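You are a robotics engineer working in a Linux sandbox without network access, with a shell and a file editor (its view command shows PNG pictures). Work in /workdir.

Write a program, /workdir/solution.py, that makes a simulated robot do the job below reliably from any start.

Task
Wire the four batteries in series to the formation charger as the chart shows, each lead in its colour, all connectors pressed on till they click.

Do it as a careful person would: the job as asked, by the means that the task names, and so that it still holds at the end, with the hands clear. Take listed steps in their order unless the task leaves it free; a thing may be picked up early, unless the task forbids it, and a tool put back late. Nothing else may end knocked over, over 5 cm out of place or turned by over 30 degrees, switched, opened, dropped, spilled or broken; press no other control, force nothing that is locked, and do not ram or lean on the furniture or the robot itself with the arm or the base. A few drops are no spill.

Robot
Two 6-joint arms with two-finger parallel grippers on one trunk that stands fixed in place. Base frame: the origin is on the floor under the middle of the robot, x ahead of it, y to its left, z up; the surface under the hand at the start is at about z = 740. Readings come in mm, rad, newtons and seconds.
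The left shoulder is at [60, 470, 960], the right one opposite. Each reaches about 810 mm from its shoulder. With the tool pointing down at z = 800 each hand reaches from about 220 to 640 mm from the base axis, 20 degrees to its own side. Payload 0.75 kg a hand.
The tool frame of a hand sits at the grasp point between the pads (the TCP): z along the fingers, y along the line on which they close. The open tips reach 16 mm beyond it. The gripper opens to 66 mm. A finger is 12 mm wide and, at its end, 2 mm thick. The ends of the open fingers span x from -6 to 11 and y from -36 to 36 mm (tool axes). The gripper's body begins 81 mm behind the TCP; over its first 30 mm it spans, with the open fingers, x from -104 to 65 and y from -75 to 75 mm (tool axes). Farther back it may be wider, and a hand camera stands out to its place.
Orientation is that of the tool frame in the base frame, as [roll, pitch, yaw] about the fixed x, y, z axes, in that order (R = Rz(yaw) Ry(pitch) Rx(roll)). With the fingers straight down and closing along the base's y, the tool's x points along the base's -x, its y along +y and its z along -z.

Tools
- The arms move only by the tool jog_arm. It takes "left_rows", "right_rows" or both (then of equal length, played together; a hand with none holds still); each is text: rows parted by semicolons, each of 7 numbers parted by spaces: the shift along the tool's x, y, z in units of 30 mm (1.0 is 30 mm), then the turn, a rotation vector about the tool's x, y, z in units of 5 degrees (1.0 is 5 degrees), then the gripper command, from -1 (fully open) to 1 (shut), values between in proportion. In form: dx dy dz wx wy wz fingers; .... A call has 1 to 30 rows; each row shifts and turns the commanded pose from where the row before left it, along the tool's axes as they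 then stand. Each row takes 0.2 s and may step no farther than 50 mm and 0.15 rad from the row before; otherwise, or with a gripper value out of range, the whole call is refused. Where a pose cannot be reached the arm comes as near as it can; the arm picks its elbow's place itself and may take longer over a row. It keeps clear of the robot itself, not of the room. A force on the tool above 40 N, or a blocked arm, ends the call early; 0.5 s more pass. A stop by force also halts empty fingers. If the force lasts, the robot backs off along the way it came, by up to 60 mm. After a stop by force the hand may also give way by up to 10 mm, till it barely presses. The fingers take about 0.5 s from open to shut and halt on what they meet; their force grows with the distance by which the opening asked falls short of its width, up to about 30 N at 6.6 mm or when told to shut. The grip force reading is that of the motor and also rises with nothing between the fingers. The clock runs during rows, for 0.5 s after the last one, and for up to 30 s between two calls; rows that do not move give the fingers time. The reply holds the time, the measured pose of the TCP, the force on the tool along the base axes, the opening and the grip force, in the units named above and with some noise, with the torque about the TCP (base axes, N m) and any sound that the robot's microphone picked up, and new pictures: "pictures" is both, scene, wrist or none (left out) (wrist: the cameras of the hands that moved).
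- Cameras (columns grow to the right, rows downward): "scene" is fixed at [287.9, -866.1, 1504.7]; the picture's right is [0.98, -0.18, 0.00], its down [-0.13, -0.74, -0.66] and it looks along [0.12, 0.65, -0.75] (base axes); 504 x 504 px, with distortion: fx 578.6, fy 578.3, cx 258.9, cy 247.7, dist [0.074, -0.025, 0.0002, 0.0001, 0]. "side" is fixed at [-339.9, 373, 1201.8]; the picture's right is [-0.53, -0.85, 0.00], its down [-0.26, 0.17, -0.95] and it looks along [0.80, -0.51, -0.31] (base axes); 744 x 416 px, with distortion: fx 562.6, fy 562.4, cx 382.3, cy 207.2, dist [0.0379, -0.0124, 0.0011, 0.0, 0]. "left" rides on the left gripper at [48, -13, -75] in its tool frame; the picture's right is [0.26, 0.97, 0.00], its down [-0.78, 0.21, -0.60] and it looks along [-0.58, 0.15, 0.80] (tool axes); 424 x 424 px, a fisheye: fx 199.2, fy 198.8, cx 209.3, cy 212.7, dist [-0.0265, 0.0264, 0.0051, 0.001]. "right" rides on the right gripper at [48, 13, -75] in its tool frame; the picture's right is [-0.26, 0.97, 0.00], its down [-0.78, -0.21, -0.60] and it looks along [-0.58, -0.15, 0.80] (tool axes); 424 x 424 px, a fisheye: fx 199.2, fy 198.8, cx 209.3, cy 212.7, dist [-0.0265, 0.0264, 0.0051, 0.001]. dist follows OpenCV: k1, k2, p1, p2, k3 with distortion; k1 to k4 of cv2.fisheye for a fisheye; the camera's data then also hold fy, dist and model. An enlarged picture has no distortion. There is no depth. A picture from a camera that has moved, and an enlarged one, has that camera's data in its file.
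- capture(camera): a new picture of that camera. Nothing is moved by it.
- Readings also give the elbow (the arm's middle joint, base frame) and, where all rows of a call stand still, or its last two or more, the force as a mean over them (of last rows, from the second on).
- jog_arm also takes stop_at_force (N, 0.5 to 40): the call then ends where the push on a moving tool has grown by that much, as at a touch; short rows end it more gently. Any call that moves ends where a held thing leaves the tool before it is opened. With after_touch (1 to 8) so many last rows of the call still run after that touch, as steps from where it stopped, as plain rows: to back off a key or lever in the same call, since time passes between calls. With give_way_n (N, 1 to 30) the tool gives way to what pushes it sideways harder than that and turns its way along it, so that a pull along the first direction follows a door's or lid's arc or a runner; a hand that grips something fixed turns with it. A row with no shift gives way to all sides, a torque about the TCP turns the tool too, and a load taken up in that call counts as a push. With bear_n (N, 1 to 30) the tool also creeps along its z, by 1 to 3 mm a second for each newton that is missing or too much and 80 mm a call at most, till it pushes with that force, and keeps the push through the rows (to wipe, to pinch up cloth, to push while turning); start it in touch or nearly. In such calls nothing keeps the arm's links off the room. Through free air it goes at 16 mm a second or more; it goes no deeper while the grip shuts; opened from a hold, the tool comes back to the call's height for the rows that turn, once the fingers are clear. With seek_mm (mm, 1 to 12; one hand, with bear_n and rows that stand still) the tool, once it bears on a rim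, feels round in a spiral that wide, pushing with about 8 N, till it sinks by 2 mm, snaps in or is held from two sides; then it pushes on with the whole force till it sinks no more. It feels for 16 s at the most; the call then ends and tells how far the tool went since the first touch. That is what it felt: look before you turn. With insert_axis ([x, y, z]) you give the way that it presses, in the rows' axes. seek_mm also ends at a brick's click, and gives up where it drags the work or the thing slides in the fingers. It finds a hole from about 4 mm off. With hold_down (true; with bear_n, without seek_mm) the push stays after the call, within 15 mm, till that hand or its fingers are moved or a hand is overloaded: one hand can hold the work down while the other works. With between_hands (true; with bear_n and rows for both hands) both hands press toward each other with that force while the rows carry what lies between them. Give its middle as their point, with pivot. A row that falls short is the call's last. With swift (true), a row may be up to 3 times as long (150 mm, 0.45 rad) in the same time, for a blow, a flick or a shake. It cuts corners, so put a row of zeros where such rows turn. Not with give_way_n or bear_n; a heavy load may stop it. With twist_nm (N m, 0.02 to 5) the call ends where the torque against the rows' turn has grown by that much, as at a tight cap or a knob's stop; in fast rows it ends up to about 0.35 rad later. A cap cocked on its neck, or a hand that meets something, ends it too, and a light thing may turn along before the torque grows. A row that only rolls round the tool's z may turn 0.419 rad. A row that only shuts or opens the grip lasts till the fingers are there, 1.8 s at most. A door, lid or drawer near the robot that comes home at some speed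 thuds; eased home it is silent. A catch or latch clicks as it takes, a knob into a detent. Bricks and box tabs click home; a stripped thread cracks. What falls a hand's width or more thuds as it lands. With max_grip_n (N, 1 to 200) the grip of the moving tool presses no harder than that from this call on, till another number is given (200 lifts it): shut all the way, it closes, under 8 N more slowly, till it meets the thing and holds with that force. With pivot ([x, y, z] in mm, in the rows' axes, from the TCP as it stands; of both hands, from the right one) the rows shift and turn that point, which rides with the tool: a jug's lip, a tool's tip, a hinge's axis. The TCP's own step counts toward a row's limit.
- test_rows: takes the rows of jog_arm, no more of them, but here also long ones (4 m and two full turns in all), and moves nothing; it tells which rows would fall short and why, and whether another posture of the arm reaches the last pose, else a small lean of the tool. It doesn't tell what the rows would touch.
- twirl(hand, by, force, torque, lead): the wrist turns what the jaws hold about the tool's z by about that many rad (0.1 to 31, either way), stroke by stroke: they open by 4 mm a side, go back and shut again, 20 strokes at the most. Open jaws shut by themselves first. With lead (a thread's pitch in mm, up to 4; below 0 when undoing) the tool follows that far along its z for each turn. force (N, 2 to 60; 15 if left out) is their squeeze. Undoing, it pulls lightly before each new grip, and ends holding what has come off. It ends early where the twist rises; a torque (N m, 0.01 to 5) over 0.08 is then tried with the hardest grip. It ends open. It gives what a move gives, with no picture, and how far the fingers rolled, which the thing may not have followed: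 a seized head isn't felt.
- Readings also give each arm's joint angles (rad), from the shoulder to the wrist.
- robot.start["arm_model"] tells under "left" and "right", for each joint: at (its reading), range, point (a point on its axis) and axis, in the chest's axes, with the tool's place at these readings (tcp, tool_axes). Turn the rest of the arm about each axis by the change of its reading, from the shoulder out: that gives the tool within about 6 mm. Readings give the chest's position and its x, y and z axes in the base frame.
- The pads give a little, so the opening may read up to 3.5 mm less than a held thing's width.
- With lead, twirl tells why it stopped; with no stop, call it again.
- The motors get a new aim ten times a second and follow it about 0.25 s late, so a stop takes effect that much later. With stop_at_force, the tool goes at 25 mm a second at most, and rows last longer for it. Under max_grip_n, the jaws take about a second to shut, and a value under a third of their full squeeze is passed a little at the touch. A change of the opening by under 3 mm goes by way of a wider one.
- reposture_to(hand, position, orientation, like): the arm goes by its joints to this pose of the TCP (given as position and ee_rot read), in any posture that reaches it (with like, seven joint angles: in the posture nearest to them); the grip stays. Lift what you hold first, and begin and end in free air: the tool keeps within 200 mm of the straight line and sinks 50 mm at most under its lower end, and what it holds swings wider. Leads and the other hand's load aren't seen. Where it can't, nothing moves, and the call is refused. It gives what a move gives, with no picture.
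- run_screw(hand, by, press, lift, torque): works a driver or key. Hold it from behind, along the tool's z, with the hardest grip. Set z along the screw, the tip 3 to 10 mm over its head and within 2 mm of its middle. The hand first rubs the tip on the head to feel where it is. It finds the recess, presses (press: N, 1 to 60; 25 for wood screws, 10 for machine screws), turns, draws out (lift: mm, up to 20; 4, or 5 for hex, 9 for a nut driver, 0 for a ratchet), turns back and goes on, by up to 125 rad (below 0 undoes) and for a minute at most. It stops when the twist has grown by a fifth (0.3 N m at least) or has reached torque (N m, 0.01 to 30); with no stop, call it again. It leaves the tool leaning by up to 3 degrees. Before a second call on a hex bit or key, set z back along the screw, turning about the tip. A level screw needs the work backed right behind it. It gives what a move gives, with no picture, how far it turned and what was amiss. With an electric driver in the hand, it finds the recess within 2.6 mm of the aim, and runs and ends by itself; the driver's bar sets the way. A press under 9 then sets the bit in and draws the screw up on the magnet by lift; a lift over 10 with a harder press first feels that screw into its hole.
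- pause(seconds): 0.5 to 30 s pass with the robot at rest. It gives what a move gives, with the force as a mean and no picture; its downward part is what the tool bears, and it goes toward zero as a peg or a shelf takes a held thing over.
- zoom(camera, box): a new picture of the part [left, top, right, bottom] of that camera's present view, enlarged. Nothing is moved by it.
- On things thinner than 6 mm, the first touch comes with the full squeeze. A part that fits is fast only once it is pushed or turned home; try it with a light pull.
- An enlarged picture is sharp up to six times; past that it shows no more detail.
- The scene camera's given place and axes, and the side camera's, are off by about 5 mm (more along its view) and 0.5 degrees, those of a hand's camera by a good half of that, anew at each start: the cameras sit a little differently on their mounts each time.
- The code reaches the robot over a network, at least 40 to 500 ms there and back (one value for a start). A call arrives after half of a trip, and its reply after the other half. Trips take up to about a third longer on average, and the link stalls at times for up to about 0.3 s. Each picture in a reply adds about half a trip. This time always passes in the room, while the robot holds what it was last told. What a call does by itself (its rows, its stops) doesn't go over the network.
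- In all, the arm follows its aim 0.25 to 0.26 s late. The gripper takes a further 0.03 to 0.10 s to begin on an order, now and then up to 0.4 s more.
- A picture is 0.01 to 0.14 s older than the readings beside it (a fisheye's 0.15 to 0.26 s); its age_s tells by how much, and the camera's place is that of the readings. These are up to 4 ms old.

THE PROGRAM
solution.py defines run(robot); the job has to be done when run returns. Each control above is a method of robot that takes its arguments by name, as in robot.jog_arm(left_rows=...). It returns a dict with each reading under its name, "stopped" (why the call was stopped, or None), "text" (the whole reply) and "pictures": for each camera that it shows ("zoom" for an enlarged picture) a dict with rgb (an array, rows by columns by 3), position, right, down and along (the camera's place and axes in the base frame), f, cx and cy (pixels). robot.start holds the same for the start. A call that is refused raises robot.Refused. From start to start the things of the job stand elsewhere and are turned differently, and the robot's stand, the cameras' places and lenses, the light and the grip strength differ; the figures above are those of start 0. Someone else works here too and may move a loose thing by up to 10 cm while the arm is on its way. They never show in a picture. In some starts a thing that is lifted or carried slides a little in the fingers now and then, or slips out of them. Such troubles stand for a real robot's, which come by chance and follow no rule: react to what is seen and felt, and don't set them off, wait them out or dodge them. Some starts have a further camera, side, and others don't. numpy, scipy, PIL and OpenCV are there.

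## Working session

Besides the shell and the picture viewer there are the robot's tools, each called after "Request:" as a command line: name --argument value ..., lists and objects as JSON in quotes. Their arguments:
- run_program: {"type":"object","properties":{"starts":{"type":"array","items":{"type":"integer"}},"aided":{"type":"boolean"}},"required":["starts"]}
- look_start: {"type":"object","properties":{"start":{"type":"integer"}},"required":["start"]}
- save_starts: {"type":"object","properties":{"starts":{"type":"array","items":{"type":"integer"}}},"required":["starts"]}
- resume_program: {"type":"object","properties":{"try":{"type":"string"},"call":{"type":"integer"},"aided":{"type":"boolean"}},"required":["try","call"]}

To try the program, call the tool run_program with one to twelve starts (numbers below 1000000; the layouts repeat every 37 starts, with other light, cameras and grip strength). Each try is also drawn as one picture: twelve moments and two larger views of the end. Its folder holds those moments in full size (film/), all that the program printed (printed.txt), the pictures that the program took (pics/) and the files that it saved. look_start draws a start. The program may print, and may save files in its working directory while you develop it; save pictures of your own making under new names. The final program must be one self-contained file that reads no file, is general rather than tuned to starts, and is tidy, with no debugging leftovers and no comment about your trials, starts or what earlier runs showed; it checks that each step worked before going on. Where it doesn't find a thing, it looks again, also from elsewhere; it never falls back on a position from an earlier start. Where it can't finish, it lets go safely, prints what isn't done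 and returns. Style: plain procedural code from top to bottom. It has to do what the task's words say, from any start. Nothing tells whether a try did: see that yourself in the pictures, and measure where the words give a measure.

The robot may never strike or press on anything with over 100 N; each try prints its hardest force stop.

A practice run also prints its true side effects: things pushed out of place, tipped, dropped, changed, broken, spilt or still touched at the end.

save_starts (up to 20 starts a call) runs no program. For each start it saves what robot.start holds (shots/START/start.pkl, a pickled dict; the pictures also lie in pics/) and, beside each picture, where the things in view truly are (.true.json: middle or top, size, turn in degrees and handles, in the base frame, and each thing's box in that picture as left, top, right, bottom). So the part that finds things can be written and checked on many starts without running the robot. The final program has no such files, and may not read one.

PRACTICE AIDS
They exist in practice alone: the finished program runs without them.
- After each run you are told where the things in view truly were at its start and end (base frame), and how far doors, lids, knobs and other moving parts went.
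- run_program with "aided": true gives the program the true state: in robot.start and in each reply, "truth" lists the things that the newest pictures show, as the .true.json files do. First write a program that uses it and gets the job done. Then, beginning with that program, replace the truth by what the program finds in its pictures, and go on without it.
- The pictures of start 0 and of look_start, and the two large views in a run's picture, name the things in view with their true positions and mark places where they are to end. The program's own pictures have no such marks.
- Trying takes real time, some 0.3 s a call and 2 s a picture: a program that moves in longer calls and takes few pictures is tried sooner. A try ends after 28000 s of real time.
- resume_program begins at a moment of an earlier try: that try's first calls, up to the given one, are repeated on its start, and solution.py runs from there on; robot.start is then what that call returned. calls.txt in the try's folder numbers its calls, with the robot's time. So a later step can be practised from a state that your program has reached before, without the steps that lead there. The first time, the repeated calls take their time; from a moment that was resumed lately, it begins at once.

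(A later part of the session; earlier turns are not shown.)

```bash
cd /workdir && cat src/a_base.py src/b_air.py
```

```text
"""Wires four batteries in series to the formation charger.

Each arm first calibrates itself on the batteries' yellow vent caps. Then the program looks for the
connectors, picks them up one by one, presses each on its post till it clicks and checks the result.
Lengths are in mm and angles in rad; a pose is a 4 x 4 matrix.
"""
from types import SimpleNamespace as Record

import cv2
import numpy as np
from scipy.optimize import least_squares
from scipy.spatial import cKDTree
from scipy.spatial.transform import Rotation

TABLE = 740.0

# The battery tray and the charger, in their own frame: its origin is on the floor under the tray's middle.
CAPS = np.array([(x, side * (31.3 + 19.5 * k), 829.2) for x in (-23, 23) for side in (-1, 1) for k in range(6)])
POSTS = {'A+': (-62, 124), 'A-': (-62, 36), 'B+': (-62, -36), 'B-': (-62, -124), 'C+': (62, -124),
         'C-': (62, -36), 'D+': (62, 36), 'D-': (62, 124), 'charger+': (-62, 220), 'charger-': (62, 220)}
POST_TOP, POST_FOOT, SEAT = 843.0, 828.5, 830.0
LINKS = [Record(colour=colour, posts=posts, outward=np.radians(outward), spots=None, setbacks=0) for colour, posts, outward in (
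    ('blue', ('D-', 'charger-'), 0), ('red', ('charger+', 'A+'), 180),
    ('black', ('C-', 'D+'), 0), ('black', ('A-', 'B+'), 180), ('black', ('B-', 'C+'), -90))]
LOOKOUTS = {'right': [(-110, -170), (0, -200), (120, -170), (170, -340), (20, -370), (-120, -340)],
            'left': [(-115, 250), (-110, 410), (0, 335), (90, 420), (120, 250)],
            'strips': [(-120, -30), (-120, 130), (140, 130), (140, -30)]}
BLOCKS = [((-97, -162, TABLE), (97, 162, 777)), ((-84, -136, TABLE), (84, 136, 826)),
          ((-30, -150, TABLE), (30, 150, 831)), ((-98, 186, TABLE), (98, 314, 827))]
BENCH = (-188, -470), (420, 485)
NEIGHBOURS = [((-200, -900, 0), (500, -474, 775)), ((70, -900, 0), (500, -520, 870)), ((240, -1100, 0), (500, -595, 1010)),
              ((-200, 540, 0), (500, 900, 770)), ((-200, 600, 0), (500, 1000, 900))]

# A connector, in its own frame: z runs from the mouth to the top, x along the boot that holds the cable.
RADIUS, HEIGHT, BOOT_LEVEL, BOOT_RADIUS, BOOT_END = 11.0, 33.0, 20.0, 3.6, 21.0
CABLE_ROOT, CABLE_LENGTH, CABLE_HANGS = 18.0, 220.0, (24.0, 0.0, BOOT_LEVEL)
COLOURS = ('black', 'red', 'blue')
MOST_SETBACKS = 4

# The arms
JOINT_LOW = np.array([-2.95, -1.70, 0.42, -2.95, 0.25, -2.95])
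JOINT_HIGH = np.array([2.95, 1.21, 2.90, 2.95, 2.10, 2.95])
UPPER_ARM, FOREARM, HAND = np.array([60.0, 0.0, 300.0]), 300.0, 199.7
JOINT_SAG = np.array([0.0, 4.0, 2.5, 11.0, 5.0, 0.0]) / 1e5
JOINT_PLAY = np.array([0.002, 0.013, 0.007, 0.0015, 0.0022, 0.0022])
JOINT_STIFFNESS = np.array([76e3, 275e3, 300e3, 50e3, 115e3, 30e3])
DOWN = np.diag([-1.0, 1.0, -1.0])
UP = np.array([0.0, 0.0, 1.0])
FULL_OPENING, PICK_OPENING = 66.0, 31.0
PINCH, TOP_PINCH = np.array([2.9, 0.0, 12.7]), 30.2
HEADINGS = np.radians(np.arange(0, 360, 7.5))
FINGER_DEPTHS = [0, 4, 9, 15, 22, 32, 43, 55, 68, 80]

world = Record(robot=None, reply=None, arms=[], fixture=None, matches=[], chart=None, chart_width=None, loose=[], plugged={},
               failed_grasps=[], tried=[], clicks=0, pops=0)


# ---------------------------------------------------------------- geometry

def unit(v):
    return v / (np.linalg.norm(v, axis=-1, keepdims=True) + 1e-12)


def norm(v):
    return np.linalg.norm(v, axis=-1)


def turn(axis, angle):
    """Rotation matrices about the x, y or z axis (0, 1, 2)."""
    angle = np.asarray(angle, float)
    i, j = (axis + 1) % 3, (axis + 2) % 3
    R = np.zeros(angle.shape + (3, 3))
    R[..., axis, axis] = 1
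    R[..., i, i] = R[..., j, j] = np.cos(angle)
    R[..., j, i] = np.sin(angle)
    R[..., i, j] = -np.sin(angle)
    return R


def pose(p=(0, 0, 0), R=np.eye(3)):
    p, R = np.asarray(p, float), np.asarray(R, float)
    T = np.zeros(np.broadcast_shapes(p.shape[:-1], R.shape[:-2]) + (4, 4))
    T[..., :3, :3], T[..., :3, 3], T[..., 3, 3] = R, p, 1
    return T


def inverse(T):
    R = np.swapaxes(T[..., :3, :3], -1, -2)
    return pose(-(R @ T[..., :3, 3:])[..., 0], R)


def nudge(x):
    """The pose that a shift and a rotation vector make."""
    return pose(x[:3], Rotation.from_rotvec(x[3:6]).as_matrix())


def place(T, points):
    """Points of T's frame, given in the outer frame."""
    points = np.asarray(points, float)
    if points.ndim == 1:
        return T[..., :3, :3] @ points + T[..., :3, 3]
    return points @ np.swapaxes(T[..., :3, :3], -1, -2) + T[..., None, :3, 3]


def shifted(T, shift):
    return pose(T[..., :3, 3] + shift, T[..., :3, :3])


def shifted_to(points, z):
    return np.concatenate([points[..., :2], np.full(points.shape[:-1] + (1,), float(z))], -1)


def combinations(*values):
    return [v.ravel() for v in np.meshgrid(*values, indexing='ij')]


# ---------------------------------------------------------------- kinematics

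def chain(arm, q):
    """The elbow's and the wrist's place and the tool's pose at these joint angles."""
    upper = turn(2, arm.side * q[..., 0]) @ turn(1, q[..., 1])
    fore = upper @ turn(1, q[..., 2])
    R = fore @ turn(2, arm.side * q[..., 3]) @ turn(1, q[..., 4]) @ turn(2, arm.side * q[..., 5])
    elbow = arm.shoulder + upper @ UPPER_ARM
    wrist = elbow + FOREARM * fore[..., 2]
    return elbow, wrist, pose(wrist + HAND * R[..., 2], R)


def forward(arm, q):
    return chain(arm, q)[2]


def solve(arm, T):
    """Joint angles for a tool pose; NaN where it is out of reach."""
    w = T[..., :3, 3] - HAND * T[..., :3, 2] - arm.shoulder
    upper, bend = norm(UPPER_ARM), np.arctan2(UPPER_ARM[0], UPPER_ARM[2])
    azimuth = np.arctan2(w[..., 1], w[..., 0])
    cosine = (norm(w) ** 2 - upper ** 2 - FOREARM ** 2) / (2 * upper * FOREARM)
    elbow = np.arccos(np.where(abs(cosine) <= 1, cosine, np.nan))
    lift = np.arctan2(norm(w[..., :2]), w[..., 2]) - np.arctan2(FOREARM * np.sin(elbow), upper + FOREARM * np.cos(elbow))
    M = np.swapaxes(turn(2, azimuth) @ turn(1, lift + elbow), -1, -2) @ T[..., :3, :3]
    return np.stack([arm.side * azimuth, lift - bend, elbow + bend, arm.side * np.arctan2(M[..., 1, 2], M[..., 0, 2]),
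                     np.arccos(np.clip(M[..., 2, 2], -1, 1)), arm.side * np.arctan2(M[..., 2, 1], -M[..., 2, 0])], -1)


def slack(arm, q):
    """How far the joints are from their limits; negative where a pose can't be taken."""
    read = q - arm.offset
    return np.nan_to_num(np.minimum(read - JOINT_LOW, JOINT_HIGH - read).min(-1), nan=-1.0)


def jacobian(arm, q):
    T, moved = forward(arm, q), forward(arm, q + 1e-5 * np.eye(6))
    spin = Rotation.from_matrix(moved[:, :3, :3] @ T[:3, :3].T).as_rotvec()
    return np.hstack([moved[:, :3, 3] - T[:3, 3], spin]).T / 1e-5


def sag(arm, q):
    """How far the motors' aim has to lead for the hand's weight."""
    height = place(forward(arm, q + 1e-4 * np.eye(7, 6)), (0, 0, -130))[:, 2]
    return JOINT_SAG * (height[:6] - height[6]) / 1e-4


def new_arm(name, start):
    side = -1 if name == 'left' else 1
    right, along = unit(np.array([-0.256 * side, 0.9667, 0])), unit(np.array([-0.5768, -0.1527 * side, 0.8025]))
    down = unit(np.cross(along, right))
    mount = pose((48.2, 12.7 * side, -75), np.column_stack([np.cross(down, along), down, along]))
    shoulder = np.add(start['chest position'], start['arm_model'][name]['point'][1]).round()
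    return Record(name=name, side=side, shoulder=shoulder, mount=mount, mount_error=np.zeros(6), offset=np.zeros(6),
                  read=None, aim=None, way=np.zeros(6), lead=np.zeros(6), play=JOINT_PLAY.copy(), opening=FULL_OPENING,
                  optics=None, parked=False, table_colour=np.array([157.0, 175.0, 152.0]))


def joints(arm):
    """The true joint angles."""
    return arm.read + arm.offset


def tool(arm):
    return forward(arm, joints(arm))


# ---------------------------------------------------------------- motion

def note(reply):
    """Takes in the readings of a reply."""
    world.reply = reply
    world.clicks += 'snap' in str(reply.get('heard'))
    world.pops += 'pop' in str(reply.get('heard'))
    for arm in world.arms:
        R = Rotation.from_euler('xyz', reply[arm.name + '_ee_rot']).as_matrix()
        given = np.delete(reply[arm.name + '_joint angles'], 2)
        q = solve(arm, pose(reply[arm.name + '_position'], R))
        arm.read = q if np.all(abs(q - given) < 0.03) else given
    return reply


def resume(arm):
    """Sets the commanded pose anew, to where the arm stands."""
    reply = world.reply
    arm.aim, arm.way, arm.lead = arm.read, np.zeros(6), np.zeros(6)
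    try:
        note(world.robot.reposture_to(hand=arm.name, position=reply[arm.name + '_position'], orientation=reply[arm.name + '_ee_rot'],
                                      like=reply[arm.name + '_joint angles']))
    except world.robot.Refused:
        arm.aim = arm.read + sag(arm, arm.read)


def send(arm, aims, rest=1):
    """Jogs through these motor aims, one a row; tells whether all rows ran."""
    fingers, arm.parked = f'{1 - 2 * arm.opening / FULL_OPENING:.3f}', False
    rows = []
    for aim in aims:
        step = inverse(forward(arm, arm.aim)) @ forward(arm, aim)
        spin = Rotation.from_matrix(step[:3, :3]).as_rotvec()
        parts = int(max(norm(step[:3, 3]) / 48, norm(spin) / 0.145)) + 1
        for part in range(parts):
            shift = Rotation.from_rotvec(-spin * part / parts).apply(step[:3, 3]) / parts
            rows.append(' '.join(f'{v:.5f}' for v in [*shift / 30, *np.degrees(spin / parts) / 5]) + ' ' + fingers)
        arm.aim = aim
    rows += ['0 0 0 0 0 0 ' + fingers] * rest
    for first in range(0, len(rows), 30):
        if note(world.robot.jog_arm(**{arm.name + '_rows': ';'.join(rows[first:first + 30])}))['stopped']:
            arm.aim, arm.way, arm.lead = arm.read, np.zeros(6), np.zeros(6)
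            return False
    return True


def follow(arm, path, speed=35.0, rest=1, force=None):
    """Moves along a path of true joint angles at `speed` mm a row, with the aim ahead by the joints' sag and friction.

    A move in touch with something gives the `force` to bear down with; a move in free air teaches how far ahead to aim.
    """
    if not np.isfinite(path).all():
        return False
    path, way = np.vstack([joints(arm), path]), arm.way
    T = forward(arm, path)
    spin = Rotation.from_matrix(np.swapaxes(T[:-1, :3, :3], 1, 2) @ T[1:, :3, :3]).magnitude()
    length = np.maximum(np.maximum(norm(np.diff(T[:, :3, 3], axis=0)) / speed, spin / 0.13), abs(np.diff(path, axis=0)).max(1) / 0.15)
    length = np.concatenate([[0], np.cumsum(length + 1e-9)])
    marks = np.linspace(0, length[-1], int(length[-1]) + 2)
    path = np.column_stack([np.interp(marks, length, column) for column in path.T])
    push = -jacobian(arm, path[-1])[2] * force / JOINT_STIFFNESS if force else 0
    aims = []
    for step, q in zip(np.diff(path, axis=0), path[1:]):
        arm.way = np.where(abs(step) > 0.0003, np.sign(step), arm.way)
        aims.append(q - arm.offset + sag(arm, q) + arm.lead + arm.way * arm.play + push)
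    if not send(arm, aims, rest):
        return False
    if force is None:
        if abs(path[-1] - path[0]).max() < 0.1:
            change = 0.3 * (arm.way * way < 0) * arm.way * np.clip(path[-1] - joints(arm), -0.01, 0.01)
            arm.play = np.clip(arm.play + change, 0.3 * JOINT_PLAY, 2.5 * JOINT_PLAY)
        arm.lead = arm.aim - arm.read - sag(arm, joints(arm)) - arm.way * arm.play
        if abs(arm.lead).max() > 0.06:
            resume(arm)
    return True


def straight(arm, goal):
    """The joint path on which the tool goes straight to the pose `goal`."""
    start = tool(arm)
    spin = Rotation.from_matrix(start[:3, :3].T @ goal[:3, :3]).as_rotvec()
    part = np.linspace(0, 1, int(max(norm(goal[:3, 3] - start[:3, 3]) / 8, norm(spin) / 0.05)) + 2)[1:, None]
    return solve(arm, pose(start[:3, 3] + part * (goal[:3, 3] - start[:3, 3]), start[:3, :3] @ Rotation.from_rotvec(part * spin).as_matrix()))


def glide(arm, goal, speed=12.0, rest=1, force=None):
    path = straight(arm, goal)
    if slack(arm, path).min() < -0.09 or abs(np.diff(np.vstack([joints(arm), path]), axis=0)).max() > 0.5:
        return False
    return follow(arm, path, speed, rest, force)


def creep(arm, goal, point, force=None):
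    """A fine step to `goal`, exact for a point of the tool; the wrist spares the stickier joints a change of direction."""
    q, now, weight = joints(arm), tool(arm), np.array([1, 1, 0.6, 40, 40, 40])
    J = jacobian(arm, q)
    J[:3] += np.cross(J[3:].T, now[:3, :3] @ point).T
    error = weight * np.append(place(goal, point) - place(now, point), Rotation.from_matrix(goal[:3, :3] @ now[:3, :3].T).as_rotvec())
    J = weight[:, None] * J
    steps = [np.linalg.solve((J * free).T @ (J * free) + 30 * np.eye(6), (J * free).T @ error)
             for free in np.column_stack(combinations([1, 0], [1, 0], [1, 0], [1], [1], [1]))]
    costs = [norm(J @ step - error) + 0.35 * norm(J[:3] * arm.play * (step * arm.way < -0.0003)).sum() for step in steps]
    return follow(arm, [q + steps[np.argmin(costs)]], 4.0, 1, force)


def settle(arm, goal, point, tolerance):
    """Corrects what the friction has left of the way to `goal`; tells how far off a point of the tool still is."""
    for tries_left in range(4, -1, -1):
        error = norm((place(tool(arm), point) - place(goal, point)) * (1, 1, 0.5))
        if error < tolerance or not tries_left or not creep(arm, goal, point):
            return error


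def grip(arm, opening, rest=2):
    arm.opening = opening
    send(arm, [], rest)
    return world.reply[arm.name + '_width']


# ---------------------------------------------------------------- cameras

def picture_of(arm, picture):
    """A picture of the hand's camera, with the joint angles and the opening at which it was taken."""
    axes = Rotation.from_matrix(np.column_stack([picture[k] for k in ('right', 'down', 'along')])).as_matrix()
    view = Record(arm=arm, rgb=np.asarray(picture['rgb']), read=arm.read, width=world.reply[arm.name + '_width'],
                  lens=inverse(forward(arm, arm.read) @ arm.mount) @ pose(picture['position'], axes),
                  focal=np.array([picture['f'], picture.get('fy', picture['f'])]), middle=np.array([picture['cx'], picture['cy']]) - 0.5,
                  fisheye=np.array(picture['dist']) if picture.get('model') == 'fisheye' else None)
    aim_view(view)
    return view


def aim_view(view):
    view.tool = forward(view.arm, view.read + view.arm.offset)
    view.pose = view.tool @ view.arm.mount @ nudge(view.arm.mount_error) @ view.lens


def capture(arm):
    view = picture_of(arm, world.robot.capture(camera=arm.name)['pictures'][arm.name])
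    arm.optics = view
    return view


def close_up(arm, target, radius):
    """An enlarged picture of the ball of this radius round `target`."""
    local = place(inverse(tool(arm) @ arm.mount @ nudge(arm.mount_error)), target)
    size = np.array(arm.optics.rgb.shape[1::-1])
    half = np.clip(arm.optics.focal[0] * radius / norm(local), 36, 120)
    middle = np.clip(pixels(arm.optics, local), half, size - half)
    box = [int(v) for v in (*(middle - half), *(middle + half))]
    return classify(picture_of(arm, world.robot.zoom(camera=arm.name, box=box)['pictures']['zoom']))


def bent(view, angle):
    k, square = view.fisheye, angle * angle
    return angle * (1 + square * (k[0] + square * (k[1] + square * (k[2] + square * k[3]))))


def pixels(view, local):
    """Where points given in the camera's axes lie in the picture."""
    if view.fisheye is None:
        return local[..., :2] / np.maximum(local[..., 2:], 1e-3) * view.focal + view.middle
    radius = norm(local[..., :2]) + 1e-9
    return local[..., :2] * (bent(view, np.arctan2(radius, local[..., 2])) / radius)[..., None] * view.focal + view.middle


def project(view, points):
    return pixels(view, (points - view.pose[:3, 3]) @ view.pose[:3, :3])


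def rays(view, uv):
    """The directions, in the base frame, in which these pixels look."""
    xy = (np.asarray(uv, float) - view.middle) / view.focal
    if view.fisheye is None:
        local = unit(np.concatenate([xy, np.ones_like(xy[..., :1])], -1))
    else:
        angles = np.linspace(0, 1.6, 400)
        angle = np.interp(norm(xy), bent(view, angles), angles)[..., None]
        local = np.concatenate([unit(xy) * np.sin(angle), np.cos(angle)], -1)
    return local @ view.pose[:3, :3].T


def on_level(view, uv, z):
    direction = rays(view, uv)
    return view.pose[:3, 3] + direction * ((z - view.pose[2, 3]) / np.minimum(direction[..., 2], -1e-3))[..., None]


# ---------------------------------------------------------------- keeping clear

def finger_points(opening, margin=0.0):
    """Points on the fingers' surfaces in the tool's frame, by finger, by depth behind the tip and round the section."""
    side, depth, across, outward = combinations([-1, 1], FINGER_DEPTHS, [0, 0.5, 1], [0, 1])
    back, front = -2.2 - 0.32 * depth - margin, 8 + 0.18 * depth + np.interp(depth, [55, 68], [0, 7]) + margin
    inner, outer = opening / 2 + 0.08 * depth - margin, opening / 2 + 2.3 + 0.38 * depth + margin
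    return np.column_stack([back + across * (front - back), side * (inner + outward * (outer - inner)), 16 - depth + margin * (depth == 0)])


def body_balls(arm):
    """Balls (x, y, z, radius) that cover the gripper's rail, motor and cameras, in the tool's frame."""
    rail = [(x, y, -98, 18) for x in (-10, 10) for y in range(-60, 61, 20)]
    roots = [(x, y, -72, 16) for x in (-10, 10) for y in (-40, -20, 20, 40)]
    big_camera = [(x, y, z, 23) for x, z in ((-108, -127), (-78, -146), (-50, -150)) for y in (-10, 10)]
    return np.array(rail + roots + big_camera + [(54, 14 * arm.side, -83, 15), (0, 0, -135, 42), (0, 0, -185, 50)], float)


def box_distance(points, low, high):
    out = np.maximum(np.subtract(low, points), np.subtract(points, high))
    return norm(np.maximum(out, 0)) + np.minimum(out.max(-1), 0)


def pillar_distance(points, x, y, radius, top):
    out = np.stack([np.hypot(points[..., 0] - x, points[..., 1] - y) - radius, points[..., 2] - top], -1)
    return norm(np.maximum(out, 0)) + np.minimum(out.max(-1), 0)


def rod_distance(points, a, b, radius):
    part = np.clip((points - a) @ (b - a) / max((b - a) @ (b - a), 1e-6), 0, 1)
    return norm(points - a - part[..., None] * (b - a)) - radius


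def fixture_distance(points):
    """How far points are from the tray, the batteries and the charger."""
    return np.min([box_distance(place(inverse(world.fixture), points), low, high) for low, high in BLOCKS], axis=0)


def room_distance(points, spare=None, posts=True):
    """How far points are from all that stands fast; the post named `spare` doesn't count."""
    distances = [points[..., 2] - TABLE, box_distance(points, (-400, -900, 0), (195, 900, 838))]
    distances += [pillar_distance(points, *arm.shoulder[:2], 95, 1000) for arm in world.arms]
    if world.fixture is not None:
        local = place(inverse(world.fixture), points)
        distances += [box_distance(local, low, high) for low, high in BLOCKS + NEIGHBOURS]
        for name, (x, y) in POSTS.items() if posts else ():
            distances.append(pillar_distance(local, x, y, 12.5, POST_FOOT + 0.5))
            if name != spare:
                distances.append(pillar_distance(local, x, y, *((14, POST_FOOT + 35) if name in world.plugged else (6, POST_TOP))))
    if world.chart is not None:
        local = place(inverse(world.chart), points)
        board = 0.94 * local[..., 0] - 0.34 * (local[..., 2] - TABLE)
        distances.append(np.maximum(box_distance(local, (0, -world.chart_width, 0), (210, world.chart_width, 1012)), -board))
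    return np.min(distances, axis=0)


def loose_distance(points, spare=None):
    """How far points are from the connectors that lie about, but for `spare`."""
    distances = [np.full(points.shape[:-1], 500.0)]
    for other in world.loose:
        if other is not spare:
            distances += [rod_distance(points, *place(other.pose, [(0, 0, 7), (0, 0, 26)]), 13),
                          rod_distance(points, *place(other.pose, [(0, 0, 20), (18, 0, 20)]), 4)]
    return np.min(distances, axis=0)


def body_clearance(arm, q, post=None, spare=None):
    """The least gap between the room and the gripper's body or the forearm."""
    elbow, wrist, T = chain(arm, q)
    balls = body_balls(arm)
    forearm = wrist[..., None, :] + np.linspace(0.15, 0.75, 4)[:, None] * (elbow - wrist)[..., None, :]
    points = np.concatenate([place(T, balls[:, :3]), forearm], -2)
    gaps = np.minimum(room_distance(points, post), loose_distance(points, spare))
    return (gaps - np.append(balls[:, 3], [42] * 4)).min(-1)


def finger_clearance(T, opening, post=None, spare=None):
    points = place(T, finger_points(opening))
    return np.minimum(room_distance(points, post), loose_distance(points, spare)).min(-1)


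def clearance(arm, q):
    """The least gap between the room and the arm."""
    tips = place(forward(arm, q), finger_points(arm.opening)[1::6])
    return np.minimum(body_clearance(arm, q), np.minimum(room_distance(tips), loose_distance(tips)).min(-1) - 5)


def between(corners):
    """A joint path through these joint angles, in small steps."""
    return np.vstack([np.linspace(a, b, int(abs(b - a).max() / 0.04) + 2) for a, b in zip(corners, corners[1:])])


def travel(arm, goal, room=45.0):
    """Takes the empty hand to these joint angles, as high over everything as needed."""
    start, best = joints(arm), None
    for lift in (0, 0.1, 0.2, 0.35, 0.5, 0.7):
        rise = np.array([0, -lift, 0, 0, 0, 0])
        path = between([start, np.maximum(start + rise, JOINT_LOW), np.maximum(goal + rise, JOINT_LOW), goal])
        gaps, tips = clearance(arm, path), forward(arm, path)[:, :3, 3]
        needed = np.minimum(room, np.minimum(gaps[0] + 0.3 * norm(tips - tips[0]), gaps[-1] + 0.3 * norm(tips - tips[-1])))
        lack = (needed - gaps).max()
        if best is None or lack < best[0] - 1:
            best = lack, path, gaps.min() - min(gaps[0], gaps[-1], 10)
        if lack < 3:
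            break
    return best[2] > -3 and follow(arm, best[1], 45.0, rest=2)


def park(arm):
    arm.parked = arm.parked or travel(arm, solve(arm, pose(arm.shoulder + (260, 0, 110), DOWN)))


def make_way(arm):
    """Parks the other arm."""
    park(world.arms[arm is world.arms[0]])


def vantage_points(arm, target, distances, room=30.0):
    """Joint angles from which the hand's camera has `target` in free view, and the lines of sight."""
    heading, tilt, roll, distance = combinations(np.radians(np.arange(0, 360, 20)), np.radians([-40, -25, -12, 0, 15, 30, 45]),
                                                 np.radians([-35, -18, 0, 18, 35]), distances)
    R = turn(2, heading) @ turn(1, -tilt) @ turn(0, roll) @ DOWN
    sight = R @ unit(np.array([-0.24, -0.08 * arm.side, 0.97]))
    q = solve(arm, pose(target - R @ arm.mount[:3, 3] - distance[:, None] * sight, R))
    good = (slack(arm, q) > 0.08) & (q[:, 4] > 0.45) & (sight[:, 2] < -0.55) & (abs(q[:, 3]) < 1.3)
    good[good] = clearance(arm, q[good]) > room
    return q[good], sight[good]
```

```bash
cd /workdir && cat src/b_cal.py src/d_plan.py
```

```text
# ---------------------------------------------------------------- calibration

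def find_caps(view):
    """The middles of the yellow spots that are as large as a vent cap."""
    rgb = view.rgb.astype(np.float32)
    yellow = np.minimum(rgb[..., 0], rgb[..., 1]) - rgb[..., 2]
    peak = cv2.dilate(cv2.GaussianBlur(yellow, (0, 0), 0.8), np.ones((9, 9)))
    mask = (yellow > 0.15 * (rgb.max(2) + 10)) & (yellow > 25) & (yellow > 0.55 * peak)
    _, _, stats, uv = cv2.connectedComponentsWithStats(mask.astype(np.uint8), connectivity=4)
    uv, area = uv[1:], stats[1:, 4]
    steep = np.clip(-rays(view, uv)[:, 2], 0.01, 1)
    distance = (view.pose[2, 3] - CAPS[0, 2]) / steep
    expected = (133 * steep + 39 * np.sqrt(1 - steep ** 2)) * (view.focal[0] / distance) ** 2
    return uv[(steep > 0.4) & (area > 6) & (area > 0.55 * expected) & (area < 1.9 * expected)]


def match_caps(view, reach):
    """Pairs the yellow spots with the pattern of caps, within `reach` of where it is expected."""
    uv = find_caps(view)
    if len(uv) < 12:
        return None
    frame = pose() if world.fixture is None else world.fixture
    spots = place(inverse(frame), on_level(view, uv, CAPS[0, 2]))[:, :2]
    tree = cKDTree(spots)
    scale, angle, spot, cap = combinations(np.linspace(0.88, 1.12, 5), np.radians(np.arange(-24, 25, 3)), np.arange(len(uv)), [0, 6, 12, 18])
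    R = turn(2, angle)[:, :2, :2] * scale[:, None, None]
    guesses = (CAPS[None, :, :2] - CAPS[cap, None, :2]) @ np.swapaxes(R, 1, 2) + spots[spot, None]
    guesses = guesses[norm(guesses.mean(1)) < reach]
    if not len(guesses):
        return None
    distance, nearest = tree.query(guesses)
    best = None
    for k in np.argsort(-np.clip(1 - (distance / 7) ** 2, 0, 1).sum(1))[:40:4]:
        good, partner, x = distance[k] < 7, nearest[k], np.zeros(6)
        caps = place(frame, np.column_stack([CAPS[:, :2] + guesses[k].mean(0), CAPS[:, 2]]))
        middle = caps.mean(0)
        for tolerance in (5, 3, 2):
            if good.sum() < 8:
                break
            x = least_squares(lambda x: np.append(project(view, middle + place(nudge(x), caps[good] - middle)) - uv[partner[good]],
                                                  x / (100, 100, 50, 0.3, 0.3, 1)), x, loss='soft_l1').x
            moved = middle + place(nudge(x), caps - middle)
            miss, partner = cKDTree(rays(view, uv)).query(unit(moved - view.pose[:3, 3]))
            good = miss * norm(moved - view.pose[:3, 3]) < tolerance
        else:
            if best is None or good.sum() > len(best.marks):
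                best = Record(view=view, marks=CAPS[good], uv=uv[partner[good]], middle=moved.mean(0), caps=True)
    return best if best is not None and len(best.marks) >= (16 if world.fixture is None else 12) else None


def match_posts(view):
    """Finds the bright tops of the posts near where they are expected."""
    across = np.arange(-13, 13.1, 0.25)
    patch, hand = np.column_stack(combinations(across, across, [POST_TOP])), hand_mask(view)
    radius = norm(patch[:, :2]).reshape(len(across), -1)[24:-24, 24:-24]
    shapes = np.float32([ramp(radius, 5.0, 4.4), ramp(radius, 7.0, 6.5) - ramp(radius, 5.0, 4.4)])
    marks, uv = [], []
    for x, y in POSTS.values():
        points = place(world.fixture, patch + (x, y, 0))
        way, at = points.mean(0) - view.pose[:3, 3], project(view, points)
        if way[2] < -0.6 * norm(way) and norm(way) < 270 and sample(hand, at, 255).mean() < 20:
            image = sample(view.rgb, at).min(1).reshape(len(across), -1).astype(np.float32)
            disc, ring = (cv2.matchTemplate(image, shape / shape.sum(), cv2.TM_CCORR) for shape in shapes)
            best = np.unravel_index((disc - 0.5 * ring).argmax(), disc.shape)
            off = (np.array(best) - 24) / 4
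            if abs(off).max() < 5.5 and disc[best] - ring[best] > max(38, 70 - 0.5 * ring[best]):
                marks.append((x, y, POST_TOP))
                uv.append(project(view, place(world.fixture, np.append(off + (x, y), POST_TOP))))
    return Record(view=view, marks=np.array(marks), uv=np.array(uv), caps=False) if marks else None


def calibrate():
    """Fits the joints' offsets, the cameras' mounts, the tray's place and the caps' seeming height to all marks seen so far."""
    spread = np.concatenate([np.tile([0.04] * 6 + [2.0, 2.0, 3.0] + [0.005] * 3, 2), [300, 300, 0.02, 1.5]])
    prior = np.concatenate([np.zeros(24), world.matches[0].middle[:2], [0, 0]])

    def misses(x):
        for arm, part in zip(world.arms, (x[:12], x[12:24])):
            arm.offset, arm.mount_error = part[:6].copy(), part[6:].copy()
        world.fixture = pose((x[24], x[25], 0), turn(2, x[26]))
        for match in world.matches:
            aim_view(match.view)
            match.miss = project(match.view, place(world.fixture, match.marks + match.caps * x[27] * UP)) - match.uv
        return np.concatenate([match.miss.ravel() / (0.65 if match.caps else 0.4) for match in world.matches] + [(x - prior) / spread])

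    rough = least_squares(misses, prior, x_scale=spread, method='lm').x
    misses(least_squares(misses, rough, x_scale=spread, loss='soft_l1', max_nfev=12).x)
    errors = [np.median(norm(match.miss)) * match.caps for match in world.matches]
    if len(errors) > 4 and max(errors) > 1.3 + 2 * np.median(errors):
        del world.matches[np.argmax(errors)]
        calibrate()


def sight_fixture(arm, reach):
    """Takes a picture and, if it shows the caps, improves the calibration with it."""
    view = capture(arm)
    match = match_caps(view, reach)
    if match is not None:
        world.matches.append(match)
        calibrate()
    return view, match is not None


def find_fixture():
    """Looks over the table from several places till the caps are found."""
    left, right = world.arms
    for arm, x, y, heading, tilt in ((right, 440, -50, 0.0, 0.3), (right, 400, -100, 0.3, 0.5), (left, 400, -50, -0.6, 0.5), (right, 400, -150, 0.3, 0.1),
                                     (left, 400, 60, -0.3, 0.1), (right, 450, -280, 0.3, 0.3), (left, 450, 200, -0.3, 0.3)):
        travel(arm, solve(arm, pose((x, y, 1035), turn(2, heading) @ turn(1, -tilt) @ DOWN)))
        if sight_fixture(arm, 2000)[1]:
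            world.chart, world.chart_width = world.fixture @ pose((150, 0, 0)), 400.0
            return arm
        park(arm)
    return None


def varied_postures(arm, spot, distances, count):
    """Postures that differ as much as they can, from which the hand's camera looks down on a spot of the tray's frame."""
    q, sight = vantage_points(arm, place(world.fixture, (*spot, POST_FOOT)), distances, room=55)
    good = (sight[:, 2] < max(-0.85, np.percentile(sight[:, 2], 40))) & (abs(q[:, 5]) < 2.4)
    q, sight = q[good], sight[good]
    scaled = q * (3, 2, 2, 1, 1.5, 0.6)
    chosen = [np.argmin(sight[:, 2] + 0.3 * abs(q[:, 3]) + 0.3 * abs(q[:, 5]))]
    while len(chosen) < count:
        chosen.append(norm(scaled[:, None] - scaled[chosen]).min(1).argmax())
    return list(q[chosen])


def calibrate_arm(arm):
    """Calibrates an arm on the caps, then more finely on the posts; gives the pictures, or None if too few show the caps."""
    postures = varied_postures(arm, (0, -25 * arm.side), [190, 240], 14)
    views, found = [], 0
    for q in postures[:1] + sorted(postures[1:7], key=lambda q: q[5]) + postures[7:]:
        if found < 7 and travel(arm, q, 60):
            view, seen = sight_fixture(arm, 70 if found < 3 else 25)
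            views.append(view)
            found += seen
    if found < 4:
        return None
    for q in sorted(varied_postures(arm, (0, 190 if arm.name == 'left' else -90), [150, 190], 3), key=lambda q: -q[5]):
        if travel(arm, q, 60):
            views.append(capture(arm))
    for view in views:
        aim_view(view)
    world.matches += filter(None, map(match_posts, views))
    calibrate()
    return views
# ---------------------------------------------------------------- planning

def sweep_distance(points):
    """How far points, given in the tool's frame, are from the room that the fingers sweep as they shut on a connector."""
    depth, x, y = 16 - points[..., 2], points[..., 0], abs(points[..., 1])
    out = np.stack([-depth, 0.95 * np.maximum(-2.2 - 0.32 * depth - x, x - 8 - 0.18 * depth),
                    np.maximum(RADIUS + 0.08 * depth - y, 0.93 * (y - PICK_OPENING / 2 - 2.3 - 0.38 * depth))], -1)
    return norm(np.maximum(out, 0)) + np.minimum(out.max(-1), 0)


def boot_gap(G):
    """The gap between the fingers and the boot, for tool poses in a connector's frame."""
    return sweep_distance(place(inverse(G), [(x, 0, BOOT_LEVEL) for x in (12, 16, 20)])).min(-1) - BOOT_RADIUS


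def grasp_pose(around, lean, level):
    """The tool's pose in a connector's frame: the fingers close across it at this level, and lean from its axis."""
    R = turn(2, around) @ turn(1, lean) @ DOWN
    return pose(np.asarray(level)[..., None] * UP - R @ PINCH, R)


def grasps():
    """All grasps, by their turn about the connector and by their kind, and what each costs by itself."""
    leans = np.radians([12, 24, 35, 44, 51, 57, 63, 70, 80, 90, 100, 112, 125, 140, 160])
    lean, level = combinations(np.concatenate([[0], leans, -leans, [np.pi]]), [5.5, 8, 11, 14, TOP_PINCH])
    G = grasp_pose(HEADINGS[:, None], lean, level)
    cost = shortfall(boot_gap(G), 4.0, 0.3) * np.where(level == TOP_PINCH, 0.3, 1) + 0.2 * np.minimum((level - 11) / 5, 1.8) ** 2
    return Record(poses=G, lean=lean, level=level, cost=cost, direct=abs(lean) < 1.6)


def shortfall(gap, ample, least):
    """No cost for an ample gap, a cost of 1 for the least one, and no way with less."""
    return np.where(gap >= least, ramp(gap, ample, least) ** 2, np.inf)


def tightness(gap):
    """What it costs to bring the gripper's body this near to something."""
    return 1.7 * shortfall(gap, 16, 0.5) + 1.5 * ramp(gap, 4, 0.5)


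def posture_cost(arm, T, way_off, post=None, spare=None):
    """What it costs to hold the tool at these poses and to leave them along these shifts."""
    shape, T, way_off = T.shape[:-2], T.reshape(-1, 4, 4), np.broadcast_to(way_off, T.shape[:-2] + (3,)).reshape(-1, 3)
    q, off = solve(arm, T), solve(arm, shifted(T, way_off))
    cost = 0.6 * shortfall(np.minimum(slack(arm, q), slack(arm, off) + 0.04), 0.25, 0.03) + 0.1 * q[:, 3] ** 2
    cost[~(abs(q - off).max(1) < 0.9)] = np.inf
    for test in (lambda good: tightness(body_clearance(arm, q[good], post, spare)),
                 lambda good: shortfall(finger_clearance(T[good], PICK_OPENING, post, spare), 4.5, 0.6),
                 lambda good: shortfall(body_clearance(arm, off[good], post, spare), 12, 4)):
        good = np.isfinite(cost)
        if good.any():
            cost[good] += test(good)
    return cost.reshape(shape), q.reshape(shape + (6,))


def pick_costs(arm, connector, kinds):
    """What each grasp costs on a connector where it is, and the joint angles for it."""
    T = connector.pose @ kinds.poses
    cost, q = np.where(T[..., 2, 2] < -0.45, kinds.cost, np.inf), np.zeros(T.shape[:2] + (6,))
    if connector.post is not None and connector.clicked:
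        cost[:, kinds.level == TOP_PINCH] += 2
    cost[place(T, finger_points(PICK_OPENING)[[1, 5, 61, 65]])[..., 2].min(-1) < TABLE + 0.6] = np.inf
    good = np.isfinite(cost)
    more, q[good] = posture_cost(arm, T[good], -50 * T[good][:, :3, 2], spare=connector)
    cost[good] += more
    good = np.isfinite(cost)
    clutter = connector.clutter
    if clutter is None:
        clutter = np.vstack([np.zeros((1, 3))] + [other.cable for other in world.loose if other.cable is not None])
    clutter = clutter[(norm(clutter - connector.middle) < 70) & (norm(clutter - connector.middle) > 13)]
    depths = ramp(sweep_distance(place(inverse(T[good]), clutter[::len(clutter) // 400 + 1])), 5, -1) ** 2
    cost[good] += 1.2 * depths.max(-1, initial=0) + 0.8 * np.minimum(depths.sum(-1) / 12, 1)
    for failed in world.failed_grasps:
        cost[good] += 0.8 * np.exp(-(norm(T[good][:, :3, 3] - failed[:3, 3]) / 15) ** 2 - (norm(T[good][:, :3, :3] - failed[:3, :3]).max(-1) / 0.4) ** 2)
    return cost, q


def seat_pose(post, heading, level=SEAT):
    """The pose of a connector on a post, or above it."""
    return world.fixture @ pose((*POSTS[post], level), turn(2, heading))


def seat_costs(arm, post, G):
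    """What it costs to plug with these grasps, by grasp and by the boot's heading, and the joint angles for it."""
    cost, q = posture_cost(arm, seat_pose(post, HEADINGS) @ G[:, None], 30 * UP, post)
    return cost + 0.3 * (np.arccos(np.clip(-G[:, 2, 2, None], -1, 1)) / 0.8) ** 2, q


def ends_on(link):
    """The connectors that are on a link's posts."""
    return [world.plugged[post] for post in link.posts if post in world.plugged]


def boot_costs(link, post, anchor):
    """Prefers a boot that points off the batteries and not away from the lead's other end, or the cable may get under the rim."""
    way = place(inverse(world.fixture), anchor)[:2] - POSTS[post]
    toward = np.cos(HEADINGS - np.arctan2(way[1], way[0]))
    return 0.12 * (1 - np.cos(HEADINGS - link.outward)) + (1.5 * ramp(toward, 0.1, -0.95) if ends_on(link) else 0.4 * (1 - toward))


def plugging_costs(kinds, pick_q, seats, boots):
    """What it costs to plug a connector once it is picked, by grasp."""
    (seat, seat_q), count = seats, len(HEADINGS)
    boot = boots[(np.arange(count) - np.arange(count)[:, None]) % count]
    roll = np.nan_to_num(abs(pick_q[..., 5][:, kinds.direct, None] - seat_q[..., 5]))
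    cost = np.full(pick_q.shape[:2], np.inf)
    cost[:, kinds.direct] = (seat + boot[:, None] + 0.05 * roll).min(2)
    return cost


def cable_needed(anchor, points):
    """The length of the shortest line from `anchor` to each point that passes over the batteries and the charger."""
    line = anchor + np.linspace(0, 1, 30)[:, None] * (points[:, None] - anchor)
    local, ground = place(inverse(world.fixture), line), np.zeros(line.shape[:2])
    for low, high in BLOCKS:
        ground = np.maximum(ground, np.all((local[..., :2] > low[:2]) & (local[..., :2] < high[:2]), -1) * (high[2] + 4.0))
    line[..., 2] = np.maximum(line[..., 2], ground)
    return (norm(line - anchor) + norm(line - points[:, None])).max(1)


def bench_spots(step, margin):
    """A grid of points at the height of a lying connector's middle."""
    x, y = (np.arange(low + margin, high - margin, step) for low, high in zip(*BENCH))
    return place(world.fixture, np.column_stack(combinations(x, y, [TABLE + RADIUS])))


def spot_costs(spots):
    """What speaks against a connector lying at these spots: walls and the table's edges near by, and a long reach."""
    local = place(inverse(world.fixture), spots)[..., :2]
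    edge = np.minimum(local - BENCH[0], BENCH[1] - local).min(-1)
    walls = np.minimum(fixture_distance(spots), room_distance(shifted_to(spots, 800), posts=False) * 1.5)
    reach = np.min([norm((spots - arm.shoulder)[:, :2]) for arm in world.arms], axis=0)
    return 2.5 * ramp(walls, 70, 0) ** 2 + 1.5 * ramp(edge, 65, 15) ** 2 + 3 * ramp(reach, 570, 720)


def crowding(spots, others):
    """What it costs that these connectors and their cables lie near the spots."""
    cost = np.zeros(len(spots))
    for other in others:
        cost += 2 * ramp(norm(spots - other.middle), 85, 25) ** 2
        if other.cable is not None:
            cost += 0.4 * ramp(cKDTree(other.cable).query(spots)[0], 45, 15)
    return cost


def open_spots(anchor, shortest, longest, others, here):
    """Spots on the table with room round them that take this much cable from `anchor`, if possible near `here`, and their costs."""
    spots = bench_spots(10, 25)
    spots = spots[(norm(spots - anchor) < CABLE_LENGTH + 100) & (room_distance(spots + 20 * UP) > 25)]
    needed = cable_needed(anchor, spots)
    cost = spot_costs(spots) + crowding(spots, others) + 0.001 * norm(spots - here) + np.maximum(0.01 * (shortest - needed), 0.06 * (needed - longest)).clip(0)
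    chosen = []
    for _ in range(14):
        chosen.append(np.argmin(cost + 100 * (norm(spots[:, None] - spots[chosen]) < 32).any(1)))
    return spots[chosen], cost[chosen]


def lying_poses(spots):
    """By spot and by the heading of its top, the pose of a connector that lies there with its x axis down."""
    return pose(spots[:, None], turn(2, HEADINGS[::2]) @ turn(1, np.pi / 2)) @ pose((0, 0, -HEIGHT / 2))


def prospects(spots, post, spare=None):
    """By spot and by the heading of its top, about what it would cost to plug a connector that lies there."""
    lean = np.radians(np.outer([1, -1], [35, 44, 51, 57, 63, 70, 80, 90, 110, 130]).ravel())
    G = grasp_pose(np.pi * (lean > 0), lean, np.where(abs(lean) < 1.5, TOP_PINCH, 11))
    T, cost = lying_poses(spots)[:, :, None] @ G, 7
    for arm in world.arms:
        plugging = np.minimum(seat_costs(arm, post, G)[0].min(1), 4)
        cost = np.minimum(cost, (posture_cost(arm, T, -50 * T[..., :3, 2], spare=spare)[0] + plugging).min(-1))
    return sum(share * np.roll(cost, shift, 1) for shift, share in zip(range(-2, 3), (0.1, 0.25, 0.3, 0.25, 0.1)))


def laying_spots(link, post):
    """Spots where a lead's other end may lie once this one is on `post`, and about what it would cost to plug it from there."""
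    top, other_post = place(seat_pose(post, 0), (0, 0, BOOT_LEVEL)), link.posts[post == link.posts[0]]
    spots, cost = open_spots(top, 195, 215, [], top)
    return spots, cost + 0.6 * prospects(spots, other_post).mean(1)


def covering(link, others):
    """What it costs that the cable of a link will hang over these connectors."""
    middle = np.append(np.mean([POSTS[post] for post in link.posts], axis=0), TABLE + RADIUS) + 70 * turn(2, link.outward)[:, 0]
    return sum(4 * ramp(norm(other.middle - place(world.fixture, middle)), 110, 60) for other in others)


def choose_spot(arm, link, post, connector):
    """Where to lay the other end of a connector's lead before plugging this one on `post`, and what this choice of lead costs."""
    (spots, cost), others = link.spots[post], [other for other in world.loose if other is not connector and other is not connector.partner]
    cost = cost + crowding(spots, others) + 0.02 * np.maximum(norm((spots - arm.shoulder)[:, :2]) - 620, 0)
    cost += sum(0.5 * ramp(norm(spots - spot), 50, 20) for spot in world.tried)
    own = 0.2 * spot_costs(connector.middle[None])[0] + sum(0.8 * (norm(connector.middle - spot) < 25) for spot in world.tried)
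    return spots[cost.argmin()], cost.min() + own + covering(link, others)


def resting_spots(connector, anchor, post):
    """Spots to which a connector may be moved, and by spot and heading what it would cost to plug it on `post` from there."""
    spots, cost = open_spots(anchor, 0, 200, [other for other in world.loose if other is not connector], connector.middle)
    return spots, cost[:, None] + prospects(spots, post, connector)


def moving_costs(arm, connector, kinds, pick_q, anchor, post):
    """By grasp, what it costs to lay a picked connector down anew and to plug it from there."""
    spots, costs = resting_spots(connector, anchor, post)
    best = np.argsort(costs.ravel())[:40]
    T = shifted(lying_poses(spots).reshape(-1, 1, 4, 4)[best] @ grasp_pose(np.pi * (kinds.lean > 0), kinds.lean, kinds.level), 2 * UP)
    cost, q = posture_cost(arm, T, -50 * T[..., :3, 2], spare=connector)
    cost = costs.ravel()[best, None] + 0.5 * cost + 0.15 * np.nan_to_num(abs(pick_q[:, None, :, 5] - q[..., 5]))
    return np.minimum(cost.min(1), 5 + 0.4 * (abs(kinds.lean) - 1.3) ** 2)


def resting_poses(arm, held, anchor, post):
    """Tool poses at which the held connector is just over the table and would lie well for plugging it on `post`; the best first."""
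    heading, tilt = combinations(HEADINGS[::2], np.radians(np.arange(-50, 51, 10)))
    R = turn(2, heading) @ turn(1, tilt) @ DOWN
    axis, boot = R @ held[:3, 2], R @ held[:3, 0]
    rise, facing = axis[:, 2], np.round(np.arctan2(axis[:, 1], axis[:, 0]) / HEADINGS[2]).astype(int)
    height = np.maximum(HEIGHT / 2 * abs(rise) + RADIUS * np.sqrt(1 - np.minimum(rise ** 2, 1)), BOOT_RADIUS - BOOT_END * boot[:, 2]) + 2
    own = np.interp(rise, [-1, -0.75, -0.1, 0.1, 0.9, 0.99], [4, 1.5, 0, 0, 1, 0]) + 0.3 * tilt ** 2
    poses = []
    for spot, costs in zip(*resting_spots(connector_at(tool(arm) @ held, None), anchor, post)):
        T = pose(shifted_to(spot, TABLE) + height[:, None] * UP - R @ place(held, (0, 0, HEIGHT / 2)), R)
        total, q = posture_cost(arm, T, -50 * R[:, :, 2])
        total = (0.5 * total + own + np.where(rise > 0.95, costs.min() + 0.5, costs[facing])
                 + 0.3 * (1 - boot @ unit(anchor - spot)) + 0.1 * np.nan_to_num(abs(q[:, 5] - joints(arm)[5])))
        poses += [(total[k], T[k]) for k in np.argsort(total)[:2] if np.isfinite(total[k])]
    return [T for _, T in sorted(poses, key=lambda item: item[0])]
```

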